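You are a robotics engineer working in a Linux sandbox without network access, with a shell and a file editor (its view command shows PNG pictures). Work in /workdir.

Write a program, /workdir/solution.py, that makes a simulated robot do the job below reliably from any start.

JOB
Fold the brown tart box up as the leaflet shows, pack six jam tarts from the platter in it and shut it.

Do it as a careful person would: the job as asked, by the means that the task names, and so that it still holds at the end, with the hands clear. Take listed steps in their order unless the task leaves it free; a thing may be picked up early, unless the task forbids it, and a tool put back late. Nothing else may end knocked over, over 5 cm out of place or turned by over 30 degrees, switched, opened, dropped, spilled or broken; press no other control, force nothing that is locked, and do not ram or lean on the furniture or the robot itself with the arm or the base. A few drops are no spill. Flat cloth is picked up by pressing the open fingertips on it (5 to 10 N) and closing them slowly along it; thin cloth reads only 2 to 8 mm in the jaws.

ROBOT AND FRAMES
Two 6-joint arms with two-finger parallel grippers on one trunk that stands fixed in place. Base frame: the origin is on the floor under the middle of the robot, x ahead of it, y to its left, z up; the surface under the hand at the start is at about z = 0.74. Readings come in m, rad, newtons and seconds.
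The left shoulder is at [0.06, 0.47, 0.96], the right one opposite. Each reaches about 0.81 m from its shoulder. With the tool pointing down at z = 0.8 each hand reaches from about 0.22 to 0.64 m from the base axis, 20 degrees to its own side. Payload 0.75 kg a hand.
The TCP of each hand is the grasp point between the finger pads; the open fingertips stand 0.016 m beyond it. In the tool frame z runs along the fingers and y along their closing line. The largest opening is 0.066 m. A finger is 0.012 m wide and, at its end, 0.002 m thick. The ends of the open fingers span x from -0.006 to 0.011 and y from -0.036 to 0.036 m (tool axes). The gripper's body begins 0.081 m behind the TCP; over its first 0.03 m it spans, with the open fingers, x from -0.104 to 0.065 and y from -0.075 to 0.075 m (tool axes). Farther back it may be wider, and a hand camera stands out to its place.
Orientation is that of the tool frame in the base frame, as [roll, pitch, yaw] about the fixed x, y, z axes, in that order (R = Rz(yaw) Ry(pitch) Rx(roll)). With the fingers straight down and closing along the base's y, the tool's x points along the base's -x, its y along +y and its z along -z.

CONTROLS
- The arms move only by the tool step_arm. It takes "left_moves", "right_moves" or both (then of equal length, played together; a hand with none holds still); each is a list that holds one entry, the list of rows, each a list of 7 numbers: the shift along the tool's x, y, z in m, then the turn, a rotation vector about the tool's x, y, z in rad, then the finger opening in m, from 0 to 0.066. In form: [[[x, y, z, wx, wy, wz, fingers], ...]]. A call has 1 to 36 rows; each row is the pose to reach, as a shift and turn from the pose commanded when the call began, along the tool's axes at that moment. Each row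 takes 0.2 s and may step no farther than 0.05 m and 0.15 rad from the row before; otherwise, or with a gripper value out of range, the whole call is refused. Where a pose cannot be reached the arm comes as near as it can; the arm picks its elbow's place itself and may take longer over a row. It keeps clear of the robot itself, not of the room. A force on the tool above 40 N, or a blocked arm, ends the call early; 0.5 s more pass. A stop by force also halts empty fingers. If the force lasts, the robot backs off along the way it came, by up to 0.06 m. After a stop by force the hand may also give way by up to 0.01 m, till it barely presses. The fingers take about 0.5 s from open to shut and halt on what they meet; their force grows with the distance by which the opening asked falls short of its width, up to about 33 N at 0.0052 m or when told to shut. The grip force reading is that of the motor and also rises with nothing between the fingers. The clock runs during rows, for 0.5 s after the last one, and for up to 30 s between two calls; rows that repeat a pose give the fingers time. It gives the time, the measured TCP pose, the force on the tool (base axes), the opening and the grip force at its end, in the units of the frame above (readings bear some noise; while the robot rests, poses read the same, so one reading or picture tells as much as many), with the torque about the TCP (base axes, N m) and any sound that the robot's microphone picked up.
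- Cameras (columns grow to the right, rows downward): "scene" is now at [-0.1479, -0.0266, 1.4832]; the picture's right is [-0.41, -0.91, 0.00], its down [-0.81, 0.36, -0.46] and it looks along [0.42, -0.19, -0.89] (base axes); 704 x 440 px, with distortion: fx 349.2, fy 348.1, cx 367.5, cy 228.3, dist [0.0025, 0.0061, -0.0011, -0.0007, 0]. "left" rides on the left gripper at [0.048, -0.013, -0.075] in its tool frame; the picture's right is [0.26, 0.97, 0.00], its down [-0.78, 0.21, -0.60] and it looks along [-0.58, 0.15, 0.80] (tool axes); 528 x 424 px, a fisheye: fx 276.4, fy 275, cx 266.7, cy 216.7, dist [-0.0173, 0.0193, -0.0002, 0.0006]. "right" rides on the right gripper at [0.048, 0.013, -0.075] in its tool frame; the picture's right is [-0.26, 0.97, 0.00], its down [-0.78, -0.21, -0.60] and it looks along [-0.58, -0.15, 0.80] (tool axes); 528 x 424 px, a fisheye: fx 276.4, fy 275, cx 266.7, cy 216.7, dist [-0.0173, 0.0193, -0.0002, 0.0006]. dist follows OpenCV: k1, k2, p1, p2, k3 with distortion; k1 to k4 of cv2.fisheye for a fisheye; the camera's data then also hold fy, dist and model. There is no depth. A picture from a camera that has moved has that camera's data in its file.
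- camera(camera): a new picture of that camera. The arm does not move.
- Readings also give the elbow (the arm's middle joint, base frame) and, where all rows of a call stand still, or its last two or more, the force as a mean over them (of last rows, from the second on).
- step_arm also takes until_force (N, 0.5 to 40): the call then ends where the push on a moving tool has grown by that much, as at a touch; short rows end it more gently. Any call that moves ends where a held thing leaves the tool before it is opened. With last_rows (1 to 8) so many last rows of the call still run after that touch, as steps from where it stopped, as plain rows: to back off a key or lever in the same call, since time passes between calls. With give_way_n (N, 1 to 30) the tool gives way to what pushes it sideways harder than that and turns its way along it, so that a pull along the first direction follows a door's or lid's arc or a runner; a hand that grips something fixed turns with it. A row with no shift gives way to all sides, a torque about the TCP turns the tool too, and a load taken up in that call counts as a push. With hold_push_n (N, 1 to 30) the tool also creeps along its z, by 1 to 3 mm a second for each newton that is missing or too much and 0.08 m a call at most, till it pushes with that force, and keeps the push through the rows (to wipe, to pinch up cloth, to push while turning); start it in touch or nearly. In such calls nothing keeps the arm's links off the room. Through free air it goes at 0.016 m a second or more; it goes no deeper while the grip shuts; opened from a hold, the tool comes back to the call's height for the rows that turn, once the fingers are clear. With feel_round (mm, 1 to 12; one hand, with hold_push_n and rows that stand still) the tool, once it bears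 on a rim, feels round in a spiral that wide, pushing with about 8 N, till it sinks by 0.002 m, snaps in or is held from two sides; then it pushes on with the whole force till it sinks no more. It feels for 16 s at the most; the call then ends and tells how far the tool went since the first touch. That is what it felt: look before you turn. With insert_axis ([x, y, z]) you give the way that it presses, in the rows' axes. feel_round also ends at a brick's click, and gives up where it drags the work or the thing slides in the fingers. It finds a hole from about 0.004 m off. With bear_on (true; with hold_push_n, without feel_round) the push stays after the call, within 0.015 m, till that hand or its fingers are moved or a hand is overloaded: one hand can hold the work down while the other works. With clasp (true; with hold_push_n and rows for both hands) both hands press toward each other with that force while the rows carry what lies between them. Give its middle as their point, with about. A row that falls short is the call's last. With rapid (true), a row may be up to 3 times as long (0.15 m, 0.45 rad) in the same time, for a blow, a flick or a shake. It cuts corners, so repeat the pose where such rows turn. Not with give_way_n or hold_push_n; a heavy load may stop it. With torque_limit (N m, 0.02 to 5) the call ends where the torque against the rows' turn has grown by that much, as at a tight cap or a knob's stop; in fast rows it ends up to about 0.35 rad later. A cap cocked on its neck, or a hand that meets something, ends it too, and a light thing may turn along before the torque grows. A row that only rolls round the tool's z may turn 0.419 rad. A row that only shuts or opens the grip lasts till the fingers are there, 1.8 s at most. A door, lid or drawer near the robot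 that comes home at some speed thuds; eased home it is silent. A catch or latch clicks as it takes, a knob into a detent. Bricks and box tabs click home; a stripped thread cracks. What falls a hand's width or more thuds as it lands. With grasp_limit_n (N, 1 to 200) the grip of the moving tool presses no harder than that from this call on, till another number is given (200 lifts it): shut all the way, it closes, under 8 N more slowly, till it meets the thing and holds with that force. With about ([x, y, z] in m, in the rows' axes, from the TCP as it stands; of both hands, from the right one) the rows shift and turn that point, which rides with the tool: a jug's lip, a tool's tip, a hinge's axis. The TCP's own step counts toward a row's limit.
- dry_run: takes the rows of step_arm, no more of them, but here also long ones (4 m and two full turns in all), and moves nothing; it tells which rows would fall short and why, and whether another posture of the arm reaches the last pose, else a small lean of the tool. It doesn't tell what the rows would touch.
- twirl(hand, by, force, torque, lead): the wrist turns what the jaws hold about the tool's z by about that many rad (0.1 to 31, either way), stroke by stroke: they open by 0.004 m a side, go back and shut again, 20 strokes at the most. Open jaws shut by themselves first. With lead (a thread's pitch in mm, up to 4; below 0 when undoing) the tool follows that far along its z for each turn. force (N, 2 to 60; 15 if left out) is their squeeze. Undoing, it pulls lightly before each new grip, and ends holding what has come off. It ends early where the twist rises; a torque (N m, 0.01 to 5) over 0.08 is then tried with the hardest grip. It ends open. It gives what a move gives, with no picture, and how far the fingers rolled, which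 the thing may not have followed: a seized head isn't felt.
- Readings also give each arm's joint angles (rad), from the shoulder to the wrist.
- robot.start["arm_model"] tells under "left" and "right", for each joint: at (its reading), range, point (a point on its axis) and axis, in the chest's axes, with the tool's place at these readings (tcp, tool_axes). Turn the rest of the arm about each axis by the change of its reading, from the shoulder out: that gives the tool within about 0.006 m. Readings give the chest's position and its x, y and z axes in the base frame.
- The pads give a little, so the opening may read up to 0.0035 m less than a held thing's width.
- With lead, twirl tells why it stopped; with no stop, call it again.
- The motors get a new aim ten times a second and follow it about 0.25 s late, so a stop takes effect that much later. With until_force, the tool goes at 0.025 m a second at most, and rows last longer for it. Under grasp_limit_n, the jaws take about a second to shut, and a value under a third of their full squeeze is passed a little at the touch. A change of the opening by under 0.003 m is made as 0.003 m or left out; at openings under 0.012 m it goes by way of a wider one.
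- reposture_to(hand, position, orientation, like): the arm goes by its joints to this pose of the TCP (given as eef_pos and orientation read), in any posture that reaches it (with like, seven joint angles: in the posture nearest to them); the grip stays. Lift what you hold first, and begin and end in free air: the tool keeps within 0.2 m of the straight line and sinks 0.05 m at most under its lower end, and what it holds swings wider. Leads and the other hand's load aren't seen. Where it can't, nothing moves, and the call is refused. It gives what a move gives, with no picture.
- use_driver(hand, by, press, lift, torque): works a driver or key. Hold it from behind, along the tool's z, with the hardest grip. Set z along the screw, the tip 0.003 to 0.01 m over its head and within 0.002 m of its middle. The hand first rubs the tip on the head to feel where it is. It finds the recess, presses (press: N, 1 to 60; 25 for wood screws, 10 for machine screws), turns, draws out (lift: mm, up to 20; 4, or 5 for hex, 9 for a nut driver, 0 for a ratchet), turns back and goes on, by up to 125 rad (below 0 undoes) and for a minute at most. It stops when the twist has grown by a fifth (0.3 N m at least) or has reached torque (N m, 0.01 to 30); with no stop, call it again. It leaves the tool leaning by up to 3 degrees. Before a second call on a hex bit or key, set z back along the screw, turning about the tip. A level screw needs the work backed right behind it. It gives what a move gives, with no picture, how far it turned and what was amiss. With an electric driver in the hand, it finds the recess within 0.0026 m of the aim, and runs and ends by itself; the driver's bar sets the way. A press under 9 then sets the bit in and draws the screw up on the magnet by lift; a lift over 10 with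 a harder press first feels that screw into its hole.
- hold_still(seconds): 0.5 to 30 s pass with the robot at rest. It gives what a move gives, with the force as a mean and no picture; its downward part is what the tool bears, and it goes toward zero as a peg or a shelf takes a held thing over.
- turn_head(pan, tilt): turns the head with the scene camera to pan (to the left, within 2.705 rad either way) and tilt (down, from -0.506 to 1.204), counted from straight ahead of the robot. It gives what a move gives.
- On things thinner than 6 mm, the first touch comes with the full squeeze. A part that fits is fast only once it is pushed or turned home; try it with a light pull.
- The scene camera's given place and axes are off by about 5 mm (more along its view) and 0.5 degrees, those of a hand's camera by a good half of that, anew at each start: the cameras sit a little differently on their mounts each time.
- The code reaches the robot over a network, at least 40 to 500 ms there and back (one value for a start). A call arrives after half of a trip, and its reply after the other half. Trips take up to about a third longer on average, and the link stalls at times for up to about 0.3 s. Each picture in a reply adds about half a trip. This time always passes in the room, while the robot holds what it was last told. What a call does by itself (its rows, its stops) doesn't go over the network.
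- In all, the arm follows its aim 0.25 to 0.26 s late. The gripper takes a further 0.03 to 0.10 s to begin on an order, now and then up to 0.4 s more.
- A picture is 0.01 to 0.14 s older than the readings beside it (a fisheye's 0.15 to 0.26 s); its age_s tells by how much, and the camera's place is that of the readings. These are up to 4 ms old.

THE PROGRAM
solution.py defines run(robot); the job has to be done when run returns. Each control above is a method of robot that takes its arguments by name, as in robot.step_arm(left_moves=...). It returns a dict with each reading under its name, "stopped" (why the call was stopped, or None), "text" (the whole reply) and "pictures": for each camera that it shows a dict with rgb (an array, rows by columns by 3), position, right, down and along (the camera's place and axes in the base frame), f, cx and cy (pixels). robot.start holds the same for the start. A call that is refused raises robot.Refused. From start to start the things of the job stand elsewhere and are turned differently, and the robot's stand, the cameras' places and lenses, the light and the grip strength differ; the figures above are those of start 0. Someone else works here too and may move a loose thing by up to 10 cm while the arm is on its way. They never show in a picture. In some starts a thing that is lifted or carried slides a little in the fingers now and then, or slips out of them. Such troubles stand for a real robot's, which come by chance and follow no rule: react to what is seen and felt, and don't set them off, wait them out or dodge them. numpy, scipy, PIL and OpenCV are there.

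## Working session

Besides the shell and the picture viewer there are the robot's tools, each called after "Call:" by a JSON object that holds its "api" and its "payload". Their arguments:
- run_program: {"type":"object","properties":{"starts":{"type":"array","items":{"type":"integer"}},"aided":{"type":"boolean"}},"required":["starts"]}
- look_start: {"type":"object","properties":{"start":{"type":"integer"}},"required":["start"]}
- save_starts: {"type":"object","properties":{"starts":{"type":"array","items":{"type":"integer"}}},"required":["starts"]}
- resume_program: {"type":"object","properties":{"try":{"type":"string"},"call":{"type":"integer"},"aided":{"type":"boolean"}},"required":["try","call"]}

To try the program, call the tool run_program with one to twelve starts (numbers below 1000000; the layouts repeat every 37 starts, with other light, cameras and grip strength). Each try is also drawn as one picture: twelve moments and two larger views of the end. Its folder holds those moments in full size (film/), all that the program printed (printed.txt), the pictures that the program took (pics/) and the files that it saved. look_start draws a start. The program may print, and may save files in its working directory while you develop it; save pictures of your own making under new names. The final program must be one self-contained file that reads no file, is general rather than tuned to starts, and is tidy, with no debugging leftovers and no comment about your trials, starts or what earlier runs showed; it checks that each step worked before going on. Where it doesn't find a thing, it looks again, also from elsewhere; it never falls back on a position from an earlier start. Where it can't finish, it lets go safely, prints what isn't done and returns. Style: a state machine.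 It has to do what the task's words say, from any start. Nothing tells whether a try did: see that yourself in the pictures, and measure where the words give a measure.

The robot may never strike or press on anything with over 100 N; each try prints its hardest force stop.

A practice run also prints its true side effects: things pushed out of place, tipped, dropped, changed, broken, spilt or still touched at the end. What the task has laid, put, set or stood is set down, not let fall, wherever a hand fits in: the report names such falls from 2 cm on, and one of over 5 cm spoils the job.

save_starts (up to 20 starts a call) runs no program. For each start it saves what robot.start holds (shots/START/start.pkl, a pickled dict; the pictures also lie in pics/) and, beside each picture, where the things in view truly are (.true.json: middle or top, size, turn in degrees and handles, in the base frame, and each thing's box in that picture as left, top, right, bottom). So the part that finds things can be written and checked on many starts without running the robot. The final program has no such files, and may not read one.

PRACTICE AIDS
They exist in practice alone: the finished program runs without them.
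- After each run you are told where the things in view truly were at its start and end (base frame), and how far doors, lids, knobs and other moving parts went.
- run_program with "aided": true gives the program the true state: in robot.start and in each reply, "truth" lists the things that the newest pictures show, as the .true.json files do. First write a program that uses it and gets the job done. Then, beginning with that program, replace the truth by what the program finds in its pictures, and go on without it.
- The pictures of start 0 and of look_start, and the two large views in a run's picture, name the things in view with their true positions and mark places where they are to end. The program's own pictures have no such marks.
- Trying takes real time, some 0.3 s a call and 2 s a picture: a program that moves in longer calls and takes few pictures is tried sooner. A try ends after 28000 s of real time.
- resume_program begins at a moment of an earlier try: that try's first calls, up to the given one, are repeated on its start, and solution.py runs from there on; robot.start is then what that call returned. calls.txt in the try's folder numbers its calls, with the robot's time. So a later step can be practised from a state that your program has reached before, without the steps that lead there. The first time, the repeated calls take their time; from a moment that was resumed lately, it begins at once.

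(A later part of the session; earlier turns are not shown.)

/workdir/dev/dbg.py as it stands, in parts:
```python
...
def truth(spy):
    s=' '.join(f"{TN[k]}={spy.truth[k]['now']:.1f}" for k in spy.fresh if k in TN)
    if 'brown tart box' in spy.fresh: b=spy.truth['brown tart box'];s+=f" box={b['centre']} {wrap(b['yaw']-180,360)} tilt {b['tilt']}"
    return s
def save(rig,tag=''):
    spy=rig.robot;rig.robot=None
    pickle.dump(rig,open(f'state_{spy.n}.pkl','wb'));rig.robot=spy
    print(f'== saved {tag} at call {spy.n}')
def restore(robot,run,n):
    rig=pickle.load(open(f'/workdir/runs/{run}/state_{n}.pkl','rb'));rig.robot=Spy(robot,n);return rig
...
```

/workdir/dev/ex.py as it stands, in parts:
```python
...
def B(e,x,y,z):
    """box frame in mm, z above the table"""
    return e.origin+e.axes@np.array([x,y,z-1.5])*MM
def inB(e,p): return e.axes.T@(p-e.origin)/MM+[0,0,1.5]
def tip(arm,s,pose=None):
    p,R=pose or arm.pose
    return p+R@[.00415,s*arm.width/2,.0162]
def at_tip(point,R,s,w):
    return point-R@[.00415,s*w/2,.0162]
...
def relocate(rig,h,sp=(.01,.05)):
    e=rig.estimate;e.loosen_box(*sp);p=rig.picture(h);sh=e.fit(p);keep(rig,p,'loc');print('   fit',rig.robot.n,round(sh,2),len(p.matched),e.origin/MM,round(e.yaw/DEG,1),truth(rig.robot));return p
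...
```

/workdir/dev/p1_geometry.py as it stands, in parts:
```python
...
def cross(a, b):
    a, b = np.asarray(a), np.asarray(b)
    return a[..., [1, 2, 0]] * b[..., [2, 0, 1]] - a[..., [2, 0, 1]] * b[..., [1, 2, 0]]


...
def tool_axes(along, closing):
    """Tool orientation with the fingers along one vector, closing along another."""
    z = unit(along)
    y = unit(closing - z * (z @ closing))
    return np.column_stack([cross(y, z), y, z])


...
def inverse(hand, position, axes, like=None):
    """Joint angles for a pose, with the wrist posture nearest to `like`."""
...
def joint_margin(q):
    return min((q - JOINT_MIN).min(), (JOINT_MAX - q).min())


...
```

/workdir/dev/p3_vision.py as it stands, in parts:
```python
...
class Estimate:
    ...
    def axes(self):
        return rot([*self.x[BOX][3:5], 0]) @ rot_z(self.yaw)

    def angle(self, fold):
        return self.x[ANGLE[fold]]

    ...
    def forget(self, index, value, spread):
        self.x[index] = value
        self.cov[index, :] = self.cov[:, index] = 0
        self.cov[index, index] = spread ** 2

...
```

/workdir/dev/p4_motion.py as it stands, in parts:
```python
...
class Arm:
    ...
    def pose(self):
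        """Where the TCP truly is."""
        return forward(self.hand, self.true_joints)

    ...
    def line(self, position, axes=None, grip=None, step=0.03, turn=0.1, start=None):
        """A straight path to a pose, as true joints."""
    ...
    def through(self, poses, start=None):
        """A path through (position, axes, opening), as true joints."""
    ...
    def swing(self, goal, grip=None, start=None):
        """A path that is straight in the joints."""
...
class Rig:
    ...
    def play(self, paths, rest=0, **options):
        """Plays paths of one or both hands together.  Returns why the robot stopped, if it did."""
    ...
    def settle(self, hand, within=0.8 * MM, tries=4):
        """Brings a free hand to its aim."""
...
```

View /workdir/start0/pics/000_scene.png

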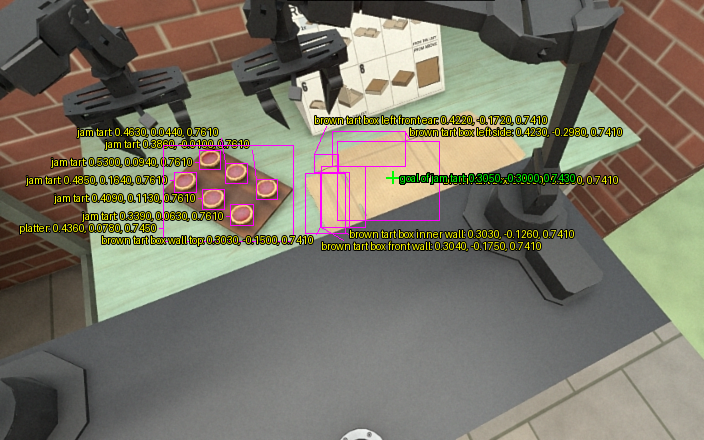

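```bash
cd /workdir
cat >> dev/ex.py <<'E'

class Crease:
    """experiment helper: inner tip pinned a mm inside crease point c; out = outward dir (box frame)"""
    def __init__(s,rig,h,c,out,a,tn,rolls=(-3,15,35),sign=None,pitch=0):
        s.rig,s.h,s.c,s.out,s.a,s.tn,s.pitch=rig,h,np.array(c,float),np.array(out,float),a,tn,pitch;s.e=rig.estimate;s.arm=rig.arms[h]
        best=None
        for k in ((1,-1) if sign is None else (sign,)):
            s.s=k;q=inverse(h,*s.P(rolls[0],50)[:2]);m=9
            for r in np.linspace(rolls[0],rolls[-1],12): q2=inverse(h,*s.P(r,50)[:2],q);m=min(m,joint_margin(q2),abs(q2[4])-.1);q=q2
            if best is None or m>best[0]: best=(m,k)
        s.s=best[1];s.roll=rolls[0];print('   margin',best)
    def R(s,roll):
        e=s.e;return rot(e.axes@cross(s.out,EZ)*roll*DEG)@rot(e.axes@s.out*s.pitch*DEG)@tool_axes(-EZ,s.s*e.axes@s.out)
    def P(s,roll,w,g=None,z=3.5):
        R=s.R(roll);p=s.c-s.a*s.out[:2];return at_tip(B(s.e,*p,z),R,-s.s,w*MM),R,(w if g is None else g)*MM
    def brief(s,tag,pic=True):
        rig,a,e=s.rig,s.arm,s.e
        if pic: rig.robot.camera(camera=s.h)
        ti=inB(e,tip(a,-s.s));an=[rig.robot.truth.get(t,{'now':-9})['now'] if t in rig.robot.fresh else None for t in s.tn] if pic else None
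        R=e.axes.T@a.pose[1];th=np.arcsin(s.s*R[2,1])/DEG
        print(rig.robot.n,tag,'th %.1f'%th,'a %.1f z %.1f'%((s.c-ti[:2])@s.out[:2],ti[2]),'ang',an,'w %.1f'%(a.width/MM),'sq',a.squeeze,'F',e.axes.T@a.force);return an
    def approach(s,roll,w,z=75,locate=True):
        rig,a,h=s.rig,s.arm,s.h
        rig.play({h:a.swing(inverse(h,*s.P(roll,w,z=z)[:2]),w*MM)},grasp_limit_n=200)
        if locate: relocate(rig,h,(.003,.01))
    def down(s,roll,w,push=30):
        rig,a,h=s.rig,s.arm,s.h
        rig.play({h:a.line(*s.P(roll,w,z=7))},rest=1);rig.settle(h)
        rig.play({h:a.line(*s.P(roll,w,z=4))});a.push=-push*EZ
        rig.play({h:a.line(*s.P(roll,w))},rest=1);s.roll=roll
    def grip(s,N,w,rows=6):
        s.rig.play({s.h:s.arm.through([s.P(s.roll,w,0)]*rows)},grasp_limit_n=N)
    def rock(s,rolls,N,every=1,rest=0):
        for i,r in enumerate(rolls):
            s.rig.play({s.h:s.arm.through([s.P(r,s.arm.width/MM,0)])},rest=rest,grasp_limit_n=N);s.roll=r;s.brief('rock %d'%r,(i+1)%every==0 or i==len(rolls)-1)
    def open(s,w,roll=None):
        a=s.arm;w0=a.width/MM;roll=s.roll if roll is None else roll
        n=max(3,int(abs(w-w0)/8)+1);m=int(abs(roll-s.roll)/6)+1
        s.rig.play({s.h:a.through([s.P(s.roll,w0+(w-w0)*k/n) for k in range(1,n+1)]+[s.P(s.roll+(roll-s.roll)*k/m,w) for k in range(1,m+1)])},rest=1);s.roll=roll
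    def up(s,z=80):
        a=s.arm;w=a.width/MM
        a.push=a.push/2;s.rig.play({s.h:a.through([s.P(s.roll,w)])});a.push=np.zeros(3)
        s.rig.play({s.h:a.through([s.P(s.roll,w,z=6)])+a.line(*s.P(s.roll,w,z=z),step=.02)})
E
cat > solution.py <<'E'
import sys;sys.path.insert(0,'/workdir/dev')
from ex import *
def run(robot):
    rig=restore(robot,'016_start2',20)
    e=rig.estimate;h='right';a=rig.arms[h]
    c=Crease(rig,h,(114,98.2),EY,5,['left front ear','left side'])
    c.approach(-2.5,66);c.down(-2.5,66,30);c.grip(5,61);c.brief('grip')
    c.rock([0,5,10,15,20,25,30,35,40],5,9)
    c.open(66,-2);c.brief('open')
    c.grip(5,57);c.brief('grip')
    c.rock([3,9,15,21,27,33],5,2)
    c.rock([27,21,15,9,3,-2],5,2)
    c.rock([3,9,15,21,27,33],5,2,rest=2)
    save(rig)
E
```

```text
(no output)
```

Call:
{"api": "resume_program", "payload": {"try": "016_start2", "call": 20, "aided": true}}

```text
start 2: the program ran to its end; ended at 83 s after 53 calls; force stops 0; side effects: tart box left side is still touched; tart box left front ear is still touched; picture: runs/027_start2/film.png
truly, at the start (base frame, m): brown tart box middle [0.364, -0.248, 0.741], turned -178.0 degrees; jam tart middle [0.324, 0.174, 0.761], turned 148.0 degrees; brown tart box inside top [0.364, -0.249, 0.743], turned -178.0 degrees; jam tart middle [0.498, 0.214, 0.761], turned 138.0 degrees; jam tart middle [0.432, 0.111, 0.761], turned 108.0 degrees; jam tart middle [0.513, 0.132, 0.761], turned 150.0 degrees; jam tart middle [0.408, 0.195, 0.761], turned 125.0 degrees; jam tart middle [0.341, 0.089, 0.761], turned -176.0 degrees; brown tart box wall top middle [0.358, -0.1, 0.741], turned to 0.0 degrees (shut 90.0, open 0.0); brown tart box front wall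 middle [0.359, -0.124, 0.741], turned to -0.0 degrees (shut 90.0, open 0.0); brown tart box inner wall middle [0.357, -0.075, 0.741], turned to 0.0 degrees (shut 90.0, open 0.0); brown tart box right front ear middle [0.241, -0.127, 0.741], turned to 0.0 degrees (shut 90.0, open 0.0); brown tart box left front ear middle [0.477, -0.117, 0.741], turned to 0.0 degrees (shut 90.0, open 0.0); brown tart box right side middle [0.246, -0.253, 0.741], turned to 0.0 degrees (shut 90.0, open 0.0); platter middle [0.419, 0.152, 0.745], turned 104.0 degrees; brown tart box left side middle [0.482, -0.243, 0.741], turned to 0.0 degrees (shut 90.0, open 0.0)
truly, at the end (base frame, m): brown tart box middle [0.364, -0.249, 0.742], turned -177.0 degrees; jam tart middle [0.324, 0.174, 0.761], turned 148.0 degrees; brown tart box inside top [0.364, -0.251, 0.743], turned -177.0 degrees; jam tart middle [0.498, 0.214, 0.761], turned 138.0 degrees; jam tart middle [0.432, 0.111, 0.761], turned 108.0 degrees; jam tart middle [0.513, 0.132, 0.761], turned 150.0 degrees; jam tart middle [0.408, 0.195, 0.761], turned 125.0 degrees; jam tart middle [0.341, 0.089, 0.761], turned -176.0 degrees; brown tart box left front ear middle [0.476, -0.128, 0.761], turned to 47.2 degrees (shut 90.0, open 0.0); brown tart box left side middle [0.482, -0.244, 0.741], turned to -0.1 degrees (shut 90.0, open 0.0); brown tart box front wall middle [0.358, -0.126, 0.742], turned to 0.0 degrees (shut 90.0, open 0.0); brown tart box wall top middle [0.357, -0.101, 0.742], turned to -0.0 degrees (shut 90.0, open 0.0); brown tart box inner wall middle [0.356, -0.077, 0.742], turned to -0.0 degrees (shut 90.0, open 0.0); brown tart box left back ear middle [0.487, -0.367, 0.742], turned to 0.0 degrees (shut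 90.0, open 0.0); brown tart box right front ear middle [0.24, -0.13, 0.742], turned to 0.0 degrees (shut 90.0, open 0.0); brown tart box right side middle [0.245, -0.255, 0.742], turned to -0.0 degrees (shut 90.0, open 0.0)
truly, parts that move: brown tart box wall top turns from 90 (shut) to 0 (open) degrees: 0 at the start, 0 to 0 on the way, -0 at the end; brown tart box front wall turns from 90 (shut) to 0 (open) degrees: -0 at the start, -0 to -0 on the way, 0 at the end; brown tart box inner wall turns from 90 (shut) to 0 (open) degrees: 0 at the start, 0 to 0 on the way, -0 at the end; brown tart box right front ear turns from 90 (shut) to 0 (open) degrees: 0 at the start, 0 to 0 on the way, 0 at the end; brown tart box left front ear turns from 90 (shut) to 0 (open) degrees: 0 at the start, 0 to 47.3 on the way, 47.2 at the end; brown tart box right side turns from 90 (shut) to 0 (open) degrees: 0 at the start, 0 to 0 on the way, -0 at the end; brown tart box left side turns from 90 (shut) to 0 (open) degrees: 0 at the start, -0.1 to 0 on the way, -0.1 at the end; brown tart box back wall turns from 90 (shut) to 0 (open) degrees: -0 at the start, -0 to -0 on the way, -0 at the end
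p=0.0 far side=0.0 inner=0.0 near front ear=0.0 far back ear=0.0 near side=0.0 box=[0.364, -0.248, 0.741] 2.0 tilt 0
32 grip th -2.7 a 4.2 z 3.8 ang [-0.0, -0.0] w 60.1 sq 6.6 F [-2.03 -1.14 16.8 ]
33 rock 0 th -0.5 a 4.2 z 4.1 ang None w 60.1 sq 6.3 F [ 2.74  1.52 17.9 ]
34 rock 5 th 4.3 a 4.1 z 4.2 ang None w 59.8 sq 6.0 F [ 1.41  0.46 18.2 ]
35 rock 10 th 9.3 a 4.1 z 4.2 ang None w 59.5 sq 4.9 F [ 0.64  1.38 18.3 ]
36 rock 15 th 14.4 a 4.0 z 4.3 ang None w 59.4 sq 3.9 F [ 1.93  0.95 18.9 ]
37 rock 20 th 19.3 a 4.2 z 4.3 ang None w 59.2 sq 3.0 F [-0.11 -0.3  20.6 ]
38 rock 25 th 24.5 a 1.3 z 4.5 ang None w 56.2 sq 4.7 F [ 0.66  1.98 19.  ]
39 rock 30 th 29.5 a 1.2 z 4.6 ang None w 56.0 sq 3.9 F [ 0.83  0.98 19.9 ]
40 rock 35 th 35.0 a -1.9 z 5.4 ang None w 52.8 sq 4.3 F [ 3.28  2.61 17.3 ]
42 rock 40 th 39.4 a -1.6 z 5.6 ang [42.1, -0.0] w 52.8 sq 3.7 F [ 0.57  2.28 17.3 ]
44 open th -1.3 a 0.7 z 4.1 ang [12.5, -0.0] w 65.3 sq 0.0 F [ 1.48  2.66 14.2 ]
46 grip th -2.0 a 0.9 z 4.0 ang [12.4, -0.0] w 52.4 sq 12.9 F [ 3.02  3.1  16.24]
47 rock 3 th 2.8 a 0.7 z 4.3 ang None w 52.3 sq 6.0 F [ 4.93  4.36 15.4 ]
49 rock 9 th 8.4 a 0.6 z 4.2 ang [23.0, -0.0] w 52.3 sq 5.7 F [ 3.2   3.31 16.4 ]
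50 rock 15 th 14.3 a 0.7 z 4.4 ang None w 52.0 sq 5.3 F [ 3.36  2.1  17.8 ]
52 rock 21 th 20.5 a 0.4 z 4.6 ang [34.9, -0.0] w 51.9 sq 4.8 F [ 2.25  1.74 17.4 ]
53 rock 27 th 26.5 a 0.6 z 4.8 ang None w 51.9 sq 4.6 F [ 1.34  1.46 17.3 ]
55 rock 33 th 32.6 a 0.5 z 4.8 ang [47.3, -0.0] w 51.7 sq 4.0 F [ 2.04  1.44 17.  ]
56 rock 27 th 27.5 a 0.8 z 5.0 ang None w 51.7 sq 4.5 F [-0.31  3.11 15.6 ]
58 rock 21 th 21.6 a 0.8 z 4.6 ang [36.0, -0.0] w 51.9 sq 5.0 F [-0.02  2.9  15.3 ]
59 rock 15 th 15.4 a 1.0 z 4.7 ang None w 51.9 sq 4.8 F [-0.33  2.41 17.2 ]
61 rock 9 th 9.6 a 0.7 z 4.4 ang [23.8, -0.0] w 51.9 sq 4.7 F [-1.27  1.04 16.7 ]
62 rock 3 th 3.6 a 0.8 z 4.2 ang None w 51.9 sq 4.9 F [-2.24  2.27 16.4 ]
64 rock -2 th -1.3 a 0.6 z 4.1 ang [13.1, -0.1] w 51.9 sq 5.3 F [-0.43  2.61 16.6 ]
65 rock 3 th 3.0 a 0.7 z 4.2 ang None w 51.9 sq 4.9 F [ 2.89  3.62 16.78]
67 rock 9 th 8.6 a 0.8 z 4.3 ang [23.1, -0.0] w 51.9 sq 4.8 F [ 1.79  2.43 17.73]
68 rock 15 th 14.7 a 0.8 z 4.5 ang None w 51.9 sq 4.9 F [ 0.22  1.42 19.28]
70 rock 21 th 20.6 a 0.9 z 4.5 ang [35.1, -0.1] w 51.7 sq 4.9 F [-0.29  0.34 19.57]
71 rock 27 th 26.7 a 1.0 z 4.6 ang None w 51.7 sq 5.0 F [ 1.55  1.85 18.82]
73 rock 33 th 32.6 a 0.9 z 4.8 ang [47.2, -0.1] w 51.7 sq 4.0 F [-0.22  0.35 19.71]
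== saved  at call 73
```

```bash
cd /workdir; cat >> dev/ex.py <<'E'
def guess(rig,fold,deg,sp=10): rig.estimate.forget(ANGLE[fold],deg*DEG,sp*DEG)
def angles(rig): return {k:round(rig.estimate.angle(k)/DEG,1) for k in FOLDS if abs(rig.estimate.angle(k))>.005}
E
cat > solution.py <<'E'
import sys;sys.path.insert(0,'/workdir/dev')
from ex import *
def run(robot):
    rig=restore(robot,'027_start2',73)
    e=rig.estimate;h='right';a=rig.arms[h]
    c=Crease(rig,h,(114,98.2),EY,5,['left front ear','left side']);c.roll=33
    c.open(62,-2);c.up()
    for k in range(4):
        guess(rig,'far front ear',[20,30,40,50][k]);relocate(rig,h,(.003,.01));print(angles(rig))
        ph=e.angle('far front ear');reach=56.1*np.cos(ph)+1.5*np.sin(ph)
        if ph>80*DEG: break
        c.a=min(18,62-reach);w=min(66,c.a+reach+5)
        c.down(-2.5,w,36);c.grip(4,c.a+reach);c.brief('grip')
        c.rock([3,9,15,20,25,28],4,2,rest=1)
        c.rock([28,28],4,2,rest=3)
        c.open(min(66,a.width/MM+20),10);c.up();save(rig)
E
```

```text
(no output)
```

Call:
{"api": "resume_program", "payload": {"try": "027_start2", "call": 73, "aided": true}}

```text
start 2: the program ran to its end; ended at 191 s after 102 calls; force stops 0; side effects: none; picture: runs/028_start2/film.png
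truly, at the start (base frame, m): brown tart box middle [0.364, -0.248, 0.741], turned -178.0 degrees; jam tart middle [0.324, 0.174, 0.761], turned 148.0 degrees; brown tart box inside top [0.364, -0.249, 0.743], turned -178.0 degrees; jam tart middle [0.498, 0.214, 0.761], turned 138.0 degrees; jam tart middle [0.432, 0.111, 0.761], turned 108.0 degrees; jam tart middle [0.513, 0.132, 0.761], turned 150.0 degrees; jam tart middle [0.408, 0.195, 0.761], turned 125.0 degrees; jam tart middle [0.341, 0.089, 0.761], turned -176.0 degrees; brown tart box wall top middle [0.358, -0.1, 0.741], turned to 0.0 degrees (shut 90.0, open 0.0); brown tart box front wall middle [0.359, -0.124, 0.741], turned to -0.0 degrees (shut 90.0, open 0.0); brown tart box inner wall middle [0.357, -0.075, 0.741], turned to 0.0 degrees (shut 90.0, open 0.0); brown tart box right front ear middle [0.241, -0.127, 0.741], turned to 0.0 degrees (shut 90.0, open 0.0); brown tart box left front ear middle [0.477, -0.117, 0.741], turned to 0.0 degrees (shut 90.0, open 0.0); brown tart box right side middle [0.246, -0.253, 0.741], turned to 0.0 degrees (shut 90.0, open 0.0); platter middle [0.419, 0.152, 0.745], turned 104.0 degrees; brown tart box left side middle [0.482, -0.243, 0.741], turned to 0.0 degrees (shut 90.0, open 0.0)
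truly, at the end (base frame, m): brown tart box middle [0.358, -0.271, 0.742], turned -178.0 degrees; jam tart middle [0.324, 0.174, 0.761], turned 148.0 degrees; brown tart box inside top [0.358, -0.272, 0.743], turned -178.0 degrees; jam tart middle [0.498, 0.214, 0.761], turned 138.0 degrees; jam tart middle [0.432, 0.111, 0.761], turned 108.0 degrees; jam tart middle [0.513, 0.132, 0.761], turned 150.0 degrees; jam tart middle [0.408, 0.195, 0.761], turned 125.0 degrees; jam tart middle [0.341, 0.089, 0.761], turned -176.0 degrees; brown tart box left front ear middle [0.473, -0.164, 0.768], turned to 79.5 degrees (shut 90.0, open 0.0); brown tart box left side middle [0.476, -0.267, 0.742], turned to -0.0 degrees (shut 90.0, open 0.0); brown tart box front wall middle [0.354, -0.147, 0.742], turned to 0.0 degrees (shut 90.0, open 0.0); brown tart box wall top middle [0.353, -0.122, 0.742], turned to -0.0 degrees (shut 90.0, open 0.0); brown tart box inner wall middle [0.352, -0.098, 0.742], turned to -0.0 degrees (shut 90.0, open 0.0); brown tart box left back ear middle [0.48, -0.389, 0.742], turned to 0.0 degrees (shut 90.0, open 0.0); brown tart box right front ear middle [0.236, -0.149, 0.742], turned to 0.1 degrees (shut 90.0, open 0.0); brown tart box back wall middle [0.362, -0.394, 0.742], turned to -0.0 degrees (shut 90.0, open 0.0)
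truly, parts that move: brown tart box wall top turns from 90 (shut) to 0 (open) degrees: 0 at the start, 0 to 0 on the way, -0 at the end; brown tart box front wall turns from 90 (shut) to 0 (open) degrees: -0 at the start, -0 to -0 on the way, 0 at the end; brown tart box inner wall turns from 90 (shut) to 0 (open) degrees: 0 at the start, 0 to 0 on the way, -0 at the end; brown tart box right front ear turns from 90 (shut) to 0 (open) degrees: 0 at the start, 0 to 0.1 on the way, 0.1 at the end; brown tart box left front ear turns from 90 (shut) to 0 (open) degrees: 0 at the start, 0 to 135.7 on the way, 79.5 at the end; brown tart box right side turns from 90 (shut) to 0 (open) degrees: 0 at the start, 0 to 0 on the way, 0 at the end; brown tart box left side turns from 90 (shut) to 0 (open) degrees: 0 at the start, -0.1 to 0 on the way, -0 at the end; brown tart box back wall turns from 90 (shut) to 0 (open) degrees: -0 at the start, -0 to -0 on the way, -0 at the end
 -2.42 24.1 ]
112 rock 15 th 14.1 a 10.0 z 3.7 ang None w 26.7 sq 0.0 F [-0.57 -3.58 23.8 ]
114 rock 20 th 19.2 a 7.0 z 4.3 ang [121.6, -0.0] w 9.0 sq 4.2 F [ 0.38 -0.42 17.8 ]
115 rock 25 th 24.8 a 2.9 z 4.2 ang None w 2.2 sq 4.1 F [ 2.25  5.4  16.8 ]
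117 rock 28 th 27.7 a 2.8 z 4.3 ang [117.8, -0.0] w 2.3 sq 5.0 F [ 4.67  3.49 18.5 ]
118 rock 28 th 27.7 a 2.9 z 4.3 ang None w 2.3 sq 4.9 F [ 4.29  5.05 17.62]
120 rock 28 th 27.7 a 2.9 z 4.3 ang [117.9, -0.0] w 2.3 sq 5.3 F [ 4.79  5.32 17.59]
== saved  at call 123
   fit 125 0.97 136 [ 368.24 -258.1   741.51] 2.5 far front ear=65.7 far side=-0.0 front=0.0 top=-0.0 inner=-0.0 far back ear=0.0 near front ear=0.0 back=-0.0 box=[0.361, -0.259, 0.742] 2.0 tilt 0
{'far front ear': np.float64(64.7)}
134 grip th -3.1 a 17.3 z 2.9 ang [68.0, -0.0] w 32.2 sq 2.6 F [-2.96 -3.67 23.3 ]
135 rock 3 th 2.4 a 16.9 z 3.4 ang None w 21.8 sq 1.0 F [-0.81 -2.57 22.5 ]
137 rock 9 th 8.5 a 16.5 z 3.2 ang [111.2, -0.0] w 17.4 sq 2.6 F [ 1.94  0.82 20.4 ]
138 rock 15 th 14.6 a 16.6 z 3.3 ang None w 15.3 sq 3.7 F [ 0.83  0.76 20.1 ]
140 rock 20 th 19.7 a 16.4 z 3.6 ang [129.2, -0.0] w 14.3 sq 2.3 F [ 2.76  1.28 19.9 ]
141 rock 25 th 24.5 a 16.6 z 3.7 ang None w 13.3 sq 3.1 F [ 1.1   2.15 19.1 ]
143 rock 28 th 27.9 a 16.1 z 4.0 ang [135.7, -0.0] w 12.3 sq 2.5 F [ 1.99 -0.19 20.4 ]
144 rock 28 th 27.8 a 16.2 z 4.0 ang None w 12.3 sq 2.0 F [ 2.11  1.81 18.63]
146 rock 28 th 27.8 a 16.2 z 4.0 ang [135.7, -0.0] w 12.3 sq 2.3 F [ 2.33  1.99 18.76]
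== saved  at call 149
   fit 151 0.82 141 [ 367.93 -259.16  741.51] 2.5 far front ear=79.6 far side=-0.0 front=0.0 top=-0.0 inner=-0.0 far back ear=0.0 near front ear=0.0 back=-0.0 box=[0.36, -0.26, 0.742] 2.0 tilt 0
{'far front ear': np.float64(73.1)}
160 grip th -3.3 a 18.6 z 2.9 ang [79.5, -0.1] w 23.3 sq 2.4 F [-1.44 -3.24 23.6 ]
161 rock 3 th 2.2 a 18.3 z 3.2 ang None w 19.8 sq 3.1 F [ 2.93  0.57 20.1 ]
163 rock 9 th 8.7 a 18.1 z 3.4 ang [121.2, -0.0] w 17.5 sq 3.3 F [ 3.02  0.37 19.7 ]
164 rock 15 th 14.7 a 18.2 z 3.5 ang None w 16.3 sq 2.8 F [ 2.75  1.08 20.3 ]
166 rock 20 th 19.8 a 18.0 z 3.7 ang [130.5, -0.0] w 15.0 sq 2.9 F [ 2.08  1.71 20.4 ]
167 rock 25 th 24.8 a 10.2 z 4.1 ang None w 2.9 sq 6.7 F [ 3.03  2.87 16.1 ]
169 rock 28 th 27.9 a 9.8 z 4.0 ang [119.2, -0.0] w 2.6 sq 6.8 F [ 3.86  3.63 17.4 ]
170 rock 28 th 28.0 a 9.9 z 4.0 ang None w 2.6 sq 6.0 F [ 4.09  4.27 18.45]
172 rock 28 th 28.0 a 9.9 z 4.0 ang [119.3, -0.0] w 2.6 sq 6.0 F [ 4.51  5.04 18.14]
== saved  at call 175
```

```bash
cd /workdir; head -26 runs/028_start2/printed.txt | cut -c1-130
```

```text
   margin (np.float64(0.2458016544749052), 1)
   fit 78 0.99 183 [ 371.13 -247.86  741.51] 2.5 far front ear=19.6 front=0.0 top=-0.0 inner=-0.0 far side=-0.0 near front ear=0.0
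{'far front ear': np.float64(19.0)}
85 grip th -2.7 a 7.9 z 3.5 ang [19.6, -0.0] w 64.0 sq 5.3 F [-0.29  0.21 19.3 ]
86 rock 3 th 1.9 a 7.8 z 3.8 ang None w 60.5 sq 3.1 F [ 1.61  0.13 21.2 ]
88 rock 9 th 8.6 a 5.0 z 3.9 ang [28.4, -0.0] w 56.3 sq 7.1 F [ 3.11  2.36 16.8 ]
89 rock 15 th 14.7 a 3.3 z 3.8 ang None w 53.7 sq 4.2 F [ 3.88  3.93 18.8 ]
91 rock 20 th 19.7 a 3.2 z 4.1 ang [41.2, -0.0] w 53.2 sq 3.8 F [ 2.65  3.29 19.7 ]
92 rock 25 th 24.5 a 1.4 z 4.3 ang None w 50.4 sq 5.6 F [ 3.91  4.73 15.6 ]
94 rock 28 th 27.6 a 1.2 z 4.4 ang [48.9, -0.0] w 50.2 sq 4.4 F [ 5.57  6.06 18.  ]
95 rock 28 th 27.9 a 1.1 z 4.4 ang None w 50.1 sq 4.3 F [ 3.5   5.44 18.  ]
97 rock 28 th 27.9 a 1.1 z 4.4 ang [49.0, -0.0] w 50.1 sq 4.3 F [ 3.59  5.3  17.68]
== saved  at call 100
   fit 102 0.99 135 [ 369.75 -252.39  741.51] 2.7 far front ear=24.9 front=0.0 top=-0.0 far side=-0.0 inner=-0.0 near front ear=0.
{'far front ear': np.float64(25.0)}
108 grip th -2.8 a 11.5 z 3.4 ang [24.9, -0.0] w 61.7 sq 2.9 F [ 1.72  0.42 23.  ]
109 rock 3 th 2.1 a 11.4 z 3.4 ang None w 53.2 sq 2.3 F [-1.81 -2.22 26.6 ]
111 rock 9 th 8.0 a 11.3 z 3.6 ang [63.2, -0.1] w 43.8 sq 0.3 F [-1.71 -2.42 24.1 ]
112 rock 15 th 14.1 a 10.0 z 3.7 ang None w 26.7 sq 0.0 F [-0.57 -3.58 23.8 ]
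114 rock 20 th 19.2 a 7.0 z 4.3 ang [121.6, -0.0] w 9.0 sq 4.2 F [ 0.38 -0.42 17.8 ]
115 rock 25 th 24.8 a 2.9 z 4.2 ang None w 2.2 sq 4.1 F [ 2.25  5.4  16.8 ]
117 rock 28 th 27.7 a 2.8 z 4.3 ang [117.8, -0.0] w 2.3 sq 5.0 F [ 4.67  3.49 18.5 ]
118 rock 28 th 27.7 a 2.9 z 4.3 ang None w 2.3 sq 4.9 F [ 4.29  5.05 17.62]
120 rock 28 th 27.7 a 2.9 z 4.3 ang [117.9, -0.0] w 2.3 sq 5.3 F [ 4.79  5.32 17.59]
== saved  at call 123
   fit 125 0.97 136 [ 368.24 -258.1   741.51] 2.5 far front ear=65.7 far side=-0.0 front=0.0 top=-0.0 inner=-0.0 far back ear=0.0 
```

```bash
cd /workdir; cat > solution.py <<'E'
import sys;sys.path.insert(0,'/workdir/dev')
from ex import *
def run(robot):
    rig=restore(robot,'028_start2',175)
    e=rig.estimate;h='right';a=rig.arms[h]
    guess(rig,'far front ear',79.5,1);relocate(rig,h,(.01,.02))
    c=Crease(rig,h,(96.5,102),EX,14,['left side','left front ear'],rolls=(0,40))
    c.approach(0,66,z=90);c.down(0,66,45);c.grip(8,56);c.brief('grip')
    c.rock([4,8,12,16,20,25,30,35,40],12,1,rest=1)
    c.open(66,0);c.brief('open');c.up(100);c.brief('up');save(rig)
E
```

```text
(no output)
```

Call:
{"api": "resume_program", "payload": {"try": "028_start2", "call": 175, "aided": true}}

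```text
start 2: the program ran to its end; ended at 222 s after 33 calls; force stops 0; side effects: none; picture: runs/029_start2/film.png
truly, at the start (base frame, m): brown tart box middle [0.364, -0.248, 0.741], turned -178.0 degrees; jam tart middle [0.324, 0.174, 0.761], turned 148.0 degrees; brown tart box inside top [0.364, -0.249, 0.743], turned -178.0 degrees; jam tart middle [0.498, 0.214, 0.761], turned 138.0 degrees; jam tart middle [0.432, 0.111, 0.761], turned 108.0 degrees; jam tart middle [0.513, 0.132, 0.761], turned 150.0 degrees; jam tart middle [0.408, 0.195, 0.761], turned 125.0 degrees; jam tart middle [0.341, 0.089, 0.761], turned -176.0 degrees; brown tart box wall top middle [0.358, -0.1, 0.741], turned to 0.0 degrees (shut 90.0, open 0.0); brown tart box front wall middle [0.359, -0.124, 0.741], turned to -0.0 degrees (shut 90.0, open 0.0); brown tart box inner wall middle [0.357, -0.075, 0.741], turned to 0.0 degrees (shut 90.0, open 0.0); brown tart box right front ear middle [0.241, -0.127, 0.741], turned to 0.0 degrees (shut 90.0, open 0.0); brown tart box left front ear middle [0.477, -0.117, 0.741], turned to 0.0 degrees (shut 90.0, open 0.0); brown tart box right side middle [0.246, -0.253, 0.741], turned to 0.0 degrees (shut 90.0, open 0.0); platter middle [0.419, 0.152, 0.745], turned 104.0 degrees; brown tart box left side middle [0.482, -0.243, 0.741], turned to 0.0 degrees (shut 90.0, open 0.0)
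truly, at the end (base frame, m): brown tart box middle [0.351, -0.274, 0.742], turned -177.0 degrees; jam tart middle [0.324, 0.174, 0.761], turned 148.0 degrees; brown tart box inside top [0.351, -0.276, 0.743], turned -177.0 degrees; jam tart middle [0.498, 0.214, 0.761], turned 138.0 degrees; jam tart middle [0.432, 0.111, 0.761], turned 108.0 degrees; jam tart middle [0.513, 0.132, 0.761], turned 150.0 degrees; jam tart middle [0.408, 0.195, 0.761], turned 125.0 degrees; jam tart middle [0.341, 0.089, 0.761], turned -176.0 degrees; brown tart box left front ear middle [0.459, -0.166, 0.772], turned to 78.7 degrees (shut 90.0, open 0.0); brown tart box left side middle [0.469, -0.269, 0.745], turned to 10.5 degrees (shut 90.0, open 0.0); brown tart box front wall middle [0.346, -0.151, 0.742], turned to 0.0 degrees (shut 90.0, open 0.0); brown tart box wall top middle [0.345, -0.126, 0.742], turned to -0.0 degrees (shut 90.0, open 0.0); brown tart box inner wall middle [0.343, -0.102, 0.742], turned to -0.0 degrees (shut 90.0, open 0.0); brown tart box left back ear middle [0.474, -0.391, 0.745], turned to 0.0 degrees (shut 90.0, open 0.0); brown tart box right front ear middle [0.228, -0.154, 0.742], turned to 0.1 degrees (shut 90.0, open 0.0); brown tart box back wall middle [0.357, -0.397, 0.741], turned to -0.0 degrees (shut 90.0, open 0.0)
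truly, parts that move: brown tart box wall top turns from 90 (shut) to 0 (open) degrees: 0 at the start, 0 to 0 on the way, -0 at the end; brown tart box front wall turns from 90 (shut) to 0 (open) degrees: -0 at the start, -0 to -0 on the way, 0 at the end; brown tart box inner wall turns from 90 (shut) to 0 (open) degrees: 0 at the start, 0 to 0 on the way, -0 at the end; brown tart box right front ear turns from 90 (shut) to 0 (open) degrees: 0 at the start, 0 to 0.1 on the way, 0.1 at the end; brown tart box left front ear turns from 90 (shut) to 0 (open) degrees: 0 at the start, 0 to 135.7 on the way, 78.7 at the end; brown tart box right side turns from 90 (shut) to 0 (open) degrees: 0 at the start, 0 to 0 on the way, 0 at the end; brown tart box left side turns from 90 (shut) to 0 (open) degrees: 0 at the start, -0.1 to 31.6 on the way, 10.5 at the end; brown tart box left back ear turns from 90 (shut) to 0 (open) degrees: 0 at the start, 0 to 0 on the way, 0 at the end
   fit 177 0.96 136 [ 365.51 -269.72  741.51] 1.9 far front ear=79.5 far side=-0.0 front=0.0 top=-0.0 inner=-0.0 far back ear=0.0 near front ear=0.1 back=-0.0 box=[0.358, -0.271, 0.742] 2.0 tilt 0
   margin (np.float64(0.3758817975049643), -1)
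   fit 180 0.97 159 [ 366.71 -272.27  741.51] 2.3 far front ear=79.5 far side=-0.0 front=0.0 top=-0.0 inner=-0.0 far back ear=0.0 near front ear=0.1 near side=0.0 box=[0.358, -0.271, 0.742] 2.0 tilt 0
185 grip th -0.7 a 13.4 z 3.0 ang [0.0, 79.5] w 56.3 sq 8.6 F [ 1.9  -0.08 28.5 ]
187 rock 4 th 3.5 a 13.5 z 3.3 ang [4.6, 79.5] w 55.6 sq 10.0 F [ 2.57  1.8  28.1 ]
189 rock 8 th 7.6 a 13.2 z 3.7 ang [10.2, 79.5] w 55.3 sq 9.9 F [ 2.81  0.29 29.1 ]
191 rock 12 th 11.5 a 13.0 z 4.0 ang [11.6, 79.7] w 53.6 sq 9.5 F [ 3.78  1.95 25.7 ]
193 rock 16 th 15.5 a 12.8 z 4.1 ang [16.9, 80.5] w 53.0 sq 10.3 F [ 3.23  0.67 26.9 ]
195 rock 20 th 19.6 a 12.7 z 4.4 ang [22.3, 81.1] w 52.5 sq 9.9 F [ 1.52  0.54 28.8 ]
197 rock 25 th 24.9 a 9.4 z 5.0 ang [26.2, 82.8] w 48.8 sq 7.6 F [ 5.79  2.27 20.9 ]
199 rock 30 th 30.3 a 5.0 z 5.5 ang [29.3, 86.1] w 44.5 sq 8.5 F [10.47  3.99 20.5 ]
201 rock 35 th 35.0 a 2.6 z 5.6 ang [26.4, 89.5] w 39.1 sq 10.4 F [ 9.44  3.33 20.5 ]
203 rock 40 th 40.1 a 3.5 z 6.0 ang [31.6, 89.7] w 39.1 sq 9.7 F [ 7.81  2.49 22.6 ]
205 open th 0.3 a 10.4 z 3.4 ang [10.7, 79.4] w 65.3 sq 0.1 F [ 2.73 -1.81 23.3 ]
208 up th -0.0 a 13.7 z 100.6 ang [10.5, 78.7] w 66.0 sq 0.2 F [ 0.22  0.59 -2.  ]
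== saved  at call 208
```

```bash
cd /workdir; cat > solution.py <<'E'
import sys;sys.path.insert(0,'/workdir/dev')
from ex import *
def run(robot):
    rig=restore(robot,'029_start2',208)
    e=rig.estimate;h='right';a=rig.arms[h]
    guess(rig,'far front ear',78.7,1);guess(rig,'far side',10.5,1);relocate(rig,h,(.01,.02))
    c=Crease(rig,h,(96.5,20),EX,16,['left side'],rolls=(-3,25))
    c.approach(-2.5,66,z=90);c.down(-2.5,66,45)
    for N in (3,6,12):
        c.grip(N,59);c.brief('grip %d'%N)
        c.rock([0,3,6,9,12,15,18,21],N,1)
        c.open(66,-2.5);c.brief('open')
    save(rig)
E
```

```text
(no output)
```

Call:
{"api": "resume_program", "payload": {"try": "029_start2", "call": 208, "aided": true}}

```text
start 2: the program ran to its end; ended at 278 s after 72 calls; force stops 0; side effects: tart box is still touched; picture: runs/030_start2/film.png
truly, at the start (base frame, m): brown tart box middle [0.364, -0.248, 0.741], turned -178.0 degrees; jam tart middle [0.324, 0.174, 0.761], turned 148.0 degrees; brown tart box inside top [0.364, -0.249, 0.743], turned -178.0 degrees; jam tart middle [0.498, 0.214, 0.761], turned 138.0 degrees; jam tart middle [0.432, 0.111, 0.761], turned 108.0 degrees; jam tart middle [0.513, 0.132, 0.761], turned 150.0 degrees; jam tart middle [0.408, 0.195, 0.761], turned 125.0 degrees; jam tart middle [0.341, 0.089, 0.761], turned -176.0 degrees; brown tart box wall top middle [0.358, -0.1, 0.741], turned to 0.0 degrees (shut 90.0, open 0.0); brown tart box front wall middle [0.359, -0.124, 0.741], turned to -0.0 degrees (shut 90.0, open 0.0); brown tart box inner wall middle [0.357, -0.075, 0.741], turned to 0.0 degrees (shut 90.0, open 0.0); brown tart box right front ear middle [0.241, -0.127, 0.741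], turned to 0.0 degrees (shut 90.0, open 0.0); brown tart box left front ear middle [0.477, -0.117, 0.741], turned to 0.0 degrees (shut 90.0, open 0.0); brown tart box right side middle [0.246, -0.253, 0.741], turned to 0.0 degrees (shut 90.0, open 0.0); platter middle [0.419, 0.152, 0.745], turned 104.0 degrees; brown tart box left side middle [0.482, -0.243, 0.741], turned to 0.0 degrees (shut 90.0, open 0.0)
truly, at the end (base frame, m): brown tart box middle [0.35, -0.275, 0.741], turned -177.0 degrees; jam tart middle [0.324, 0.174, 0.761], turned 148.0 degrees; brown tart box inside top [0.35, -0.277, 0.743], turned -177.0 degrees; jam tart middle [0.498, 0.214, 0.761], turned 138.0 degrees; jam tart middle [0.432, 0.111, 0.761], turned 108.0 degrees; jam tart middle [0.513, 0.132, 0.761], turned 150.0 degrees; jam tart middle [0.408, 0.195, 0.761], turned 125.0 degrees; jam tart middle [0.341, 0.089, 0.761], turned -176.0 degrees; brown tart box left side middle [0.466, -0.27, 0.75], turned to 22.5 degrees (shut 90.0, open 0.0); brown tart box left front ear middle [0.451, -0.167, 0.774], turned to 78.6 degrees (shut 90.0, open 0.0); brown tart box left back ear middle [0.472, -0.392, 0.75], turned to 0.0 degrees (shut 90.0, open 0.0); brown tart box front wall middle [0.344, -0.152, 0.742], turned to 0.1 degrees (shut 90.0, open 0.0); brown tart box wall top middle [0.343, -0.127, 0.742], turned to -0.0 degrees (shut 90.0, open 0.0); brown tart box back wall middle [0.356, -0.398, 0.742], turned to 0.1 degrees (shut 90.0, open 0.0); brown tart box inner wall middle [0.342, -0.103, 0.742], turned to -0.0 degrees (shut 90.0, open 0.0); brown tart box right side middle [0.232, -0.281, 0.742], turned to 0.0 degrees (shut 90.0, open 0.0)
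truly, parts that move: brown tart box wall top turns from 90 (shut) to 0 (open) degrees: 0 at the start, 0 to 0 on the way, -0 at the end; brown tart box front wall turns from 90 (shut) to 0 (open) degrees: -0 at the start, -0 to 0.1 on the way, 0.1 at the end; brown tart box inner wall turns from 90 (shut) to 0 (open) degrees: 0 at the start, 0 to 0 on the way, -0 at the end; brown tart box right front ear turns from 90 (shut) to 0 (open) degrees: 0 at the start, 0 to 0.1 on the way, 0.1 at the end; brown tart box left front ear turns from 90 (shut) to 0 (open) degrees: 0 at the start, 0 to 89.7 on the way, 78.6 at the end; brown tart box right side turns from 90 (shut) to 0 (open) degrees: 0 at the start, 0 to 0 on the way, 0 at the end; brown tart box left side turns from 90 (shut) to 0 (open) degrees: 0 at the start, 0 to 49.1 on the way, 22.5 at the end; brown tart box left back ear turns from 90 (shut) to 0 (open) degrees: 0 at the start, 0 to 0 on the way, 0 at the end
8.7 far back ear=0.0 front=0.0 top=-0.0 back=-0.0 inner=-0.0 near side=0.0 box=[0.351, -0.274, 0.742] 3.0 tilt 0
222 grip 3 th -2.8 a 13.7 z 3.3 ang [10.5] w 57.2 sq 4.0 F [-0.08  0.4  30.5 ]
224 rock 0 th -0.3 a 13.6 z 3.4 ang [13.8] w 56.2 sq 3.7 F [ 3.17  1.56 28.8 ]
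226 rock 3 th 2.5 a 13.4 z 3.6 ang [17.6] w 55.9 sq 3.3 F [ 3.69  1.84 27.1 ]
228 rock 6 th 5.6 a 13.3 z 3.7 ang [21.7] w 55.6 sq 2.2 F [ 5.78  1.65 26.5 ]
230 rock 9 th 8.6 a 13.4 z 3.8 ang [24.1] w 55.6 sq 2.4 F [ 4.68  1.59 27.9 ]
232 rock 12 th 11.9 a 13.4 z 4.1 ang [26.3] w 55.6 sq 1.9 F [ 5.32  2.67 27.  ]
234 rock 15 th 14.5 a 13.4 z 4.0 ang [27.2] w 55.6 sq 2.0 F [ 3.68  1.64 27.9 ]
236 rock 18 th 17.7 a 13.2 z 4.2 ang [28.2] w 55.4 sq 1.8 F [ 6.27  1.42 26.8 ]
238 rock 21 th 19.7 a 11.6 z 4.2 ang [11.8] w 30.2 sq 0.0 F [-6.24 -0.72 28.6 ]
240 open th -2.3 a 16.4 z 3.4 ang [11.8] w 65.3 sq 0.1 F [ 1.09 -0.15 24.2 ]
242 grip 6 th -2.8 a 15.1 z 3.2 ang [11.8] w 58.2 sq 4.6 F [ 1.04 -0.01 27.09]
244 rock 0 th -0.6 a 15.3 z 3.5 ang [14.2] w 56.6 sq 5.5 F [ 3.96  1.23 26.7 ]
246 rock 3 th 2.3 a 15.4 z 3.5 ang [18.3] w 56.3 sq 4.5 F [ 4.26  1.21 24.6 ]
248 rock 6 th 5.7 a 15.1 z 3.8 ang [22.7] w 55.6 sq 7.4 F [ 4.51  0.2  26.5 ]
250 rock 9 th 8.4 a 15.3 z 3.9 ang [26.5] w 55.5 sq 5.6 F [ 4.21  2.32 28.3 ]
252 rock 12 th 11.4 a 15.2 z 3.9 ang [30.6] w 55.0 sq 3.9 F [ 2.18  1.71 29.1 ]
254 rock 15 th 14.1 a 15.1 z 4.2 ang [33.2] w 54.9 sq 3.6 F [ 2.4  2.2 29.5]
256 rock 18 th 17.8 a 14.9 z 4.2 ang [36.3] w 54.3 sq 5.8 F [ 1.88  1.72 29.3 ]
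258 rock 21 th 20.5 a 14.7 z 4.5 ang [40.0] w 54.0 sq 3.4 F [ 0.84  0.96 29.  ]
260 open th -2.4 a 16.8 z 3.3 ang [15.9] w 65.5 sq 0.1 F [ 1.36  1.34 21.7 ]
262 grip 12 th -2.9 a 14.0 z 3.5 ang [16.1] w 54.9 sq 9.8 F [ 0.88  0.99 24.71]
264 rock 0 th -0.2 a 13.6 z 3.4 ang [19.9] w 54.3 sq 9.8 F [ 3.45  1.05 25.5 ]
266 rock 3 th 2.7 a 13.8 z 3.5 ang [23.9] w 54.1 sq 9.0 F [ 4.29  1.91 24.2 ]
268 rock 6 th 5.8 a 13.7 z 3.7 ang [28.1] w 53.6 sq 9.7 F [ 3.15  1.16 24.7 ]
270 rock 9 th 8.6 a 13.7 z 4.0 ang [32.0] w 53.0 sq 9.4 F [ 3.35  1.15 26.7 ]
272 rock 12 th 11.6 a 13.7 z 4.0 ang [36.3] w 52.5 sq 9.7 F [ 3.47  1.45 27.3 ]
274 rock 15 th 14.8 a 13.5 z 4.2 ang [40.6] w 51.7 sq 9.8 F [ 4.16  1.32 27.4 ]
276 rock 18 th 17.8 a 13.4 z 4.2 ang [44.8] w 51.1 sq 9.5 F [ 2.57  1.49 27.9 ]
278 rock 21 th 20.9 a 13.3 z 4.5 ang [49.1] w 50.4 sq 9.6 F [ 2.55  0.99 28.9 ]
280 open th -2.1 a 15.5 z 3.3 ang [22.5] w 65.0 sq 0.0 F [ 2.72  0.48 21.5 ]
== saved  at call 280
```

```bash
cd /workdir; cat > solution.py <<'E'
import sys;sys.path.insert(0,'/workdir/dev')
from ex import *
def trial(c,L,a_,N,extra,n0=2):
    rig=c.rig;a=c.arm;h=c.h;c.a=a_;d=L+a_;r0=-2.3/d/DEG;rd=-(3+extra)/d/DEG
    c.approach(r0,d+5,z=60);c.down(r0,d+5,36);c.grip(n0,d,8);w0=a.width;s0=a.squeeze
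    if extra is not None:
        rig.play({h:a.through([c.P(rd,a.width/MM,0)]*3)});c.roll=rd
        rig.play({h:a.through([c.P(r0-.5,a.width/MM,0)]*2)})
    an0=c.brief('  seated')
    rig.play({h:a.through([c.P(r0,a.width/MM,0)]*3)},grasp_limit_n=N);w1=a.width;log=[]
    for r in (0,2,4,6,8,10,12,14,16,18,20,22):
        w=a.width;rig.play({h:a.through([c.P(r,w/MM,0)])});c.roll=r
        if a.width<w-2.5*MM: break
        if r>=2: rig.robot.camera(camera=h);log.append((r,rig.robot.truth[c.tn[0]]['now'],round(a.squeeze)))
    c.open(d+5,r0);an=c.brief('  open');c.up(60)
    print('TRIAL a',a_,'N',N,'extra',extra,'w0 %.1f sq0 %.1f w1 %.1f'%(w0/MM,s0,w1/MM),log,'rest',an)
    return an[0]
def run(robot):
    rig=restore(robot,'016_start2',20)
    e=rig.estimate;h='right';a=rig.arms[h]
    c=Crease(rig,h,(91.8,-250),EX,8,['left lid wing'],rolls=(-5,25))
    for a_,N,ex in ((8,4,1.5),(3,10,1.5),(14,25,1.5)):
        if trial(c,35.5,a_,N,ex)>3: break
    c=Crease(rig,h,(0,-338.5),-EY,8,['lid flap'],rolls=(-5,25))
    for a_,N,ex in ((8,4,1.5),(3,10,1.5),(14,25,1.5)):
        if trial(c,35.3,a_,N,ex)>3: break
    save(rig)
E
```

```text
(no output)
```

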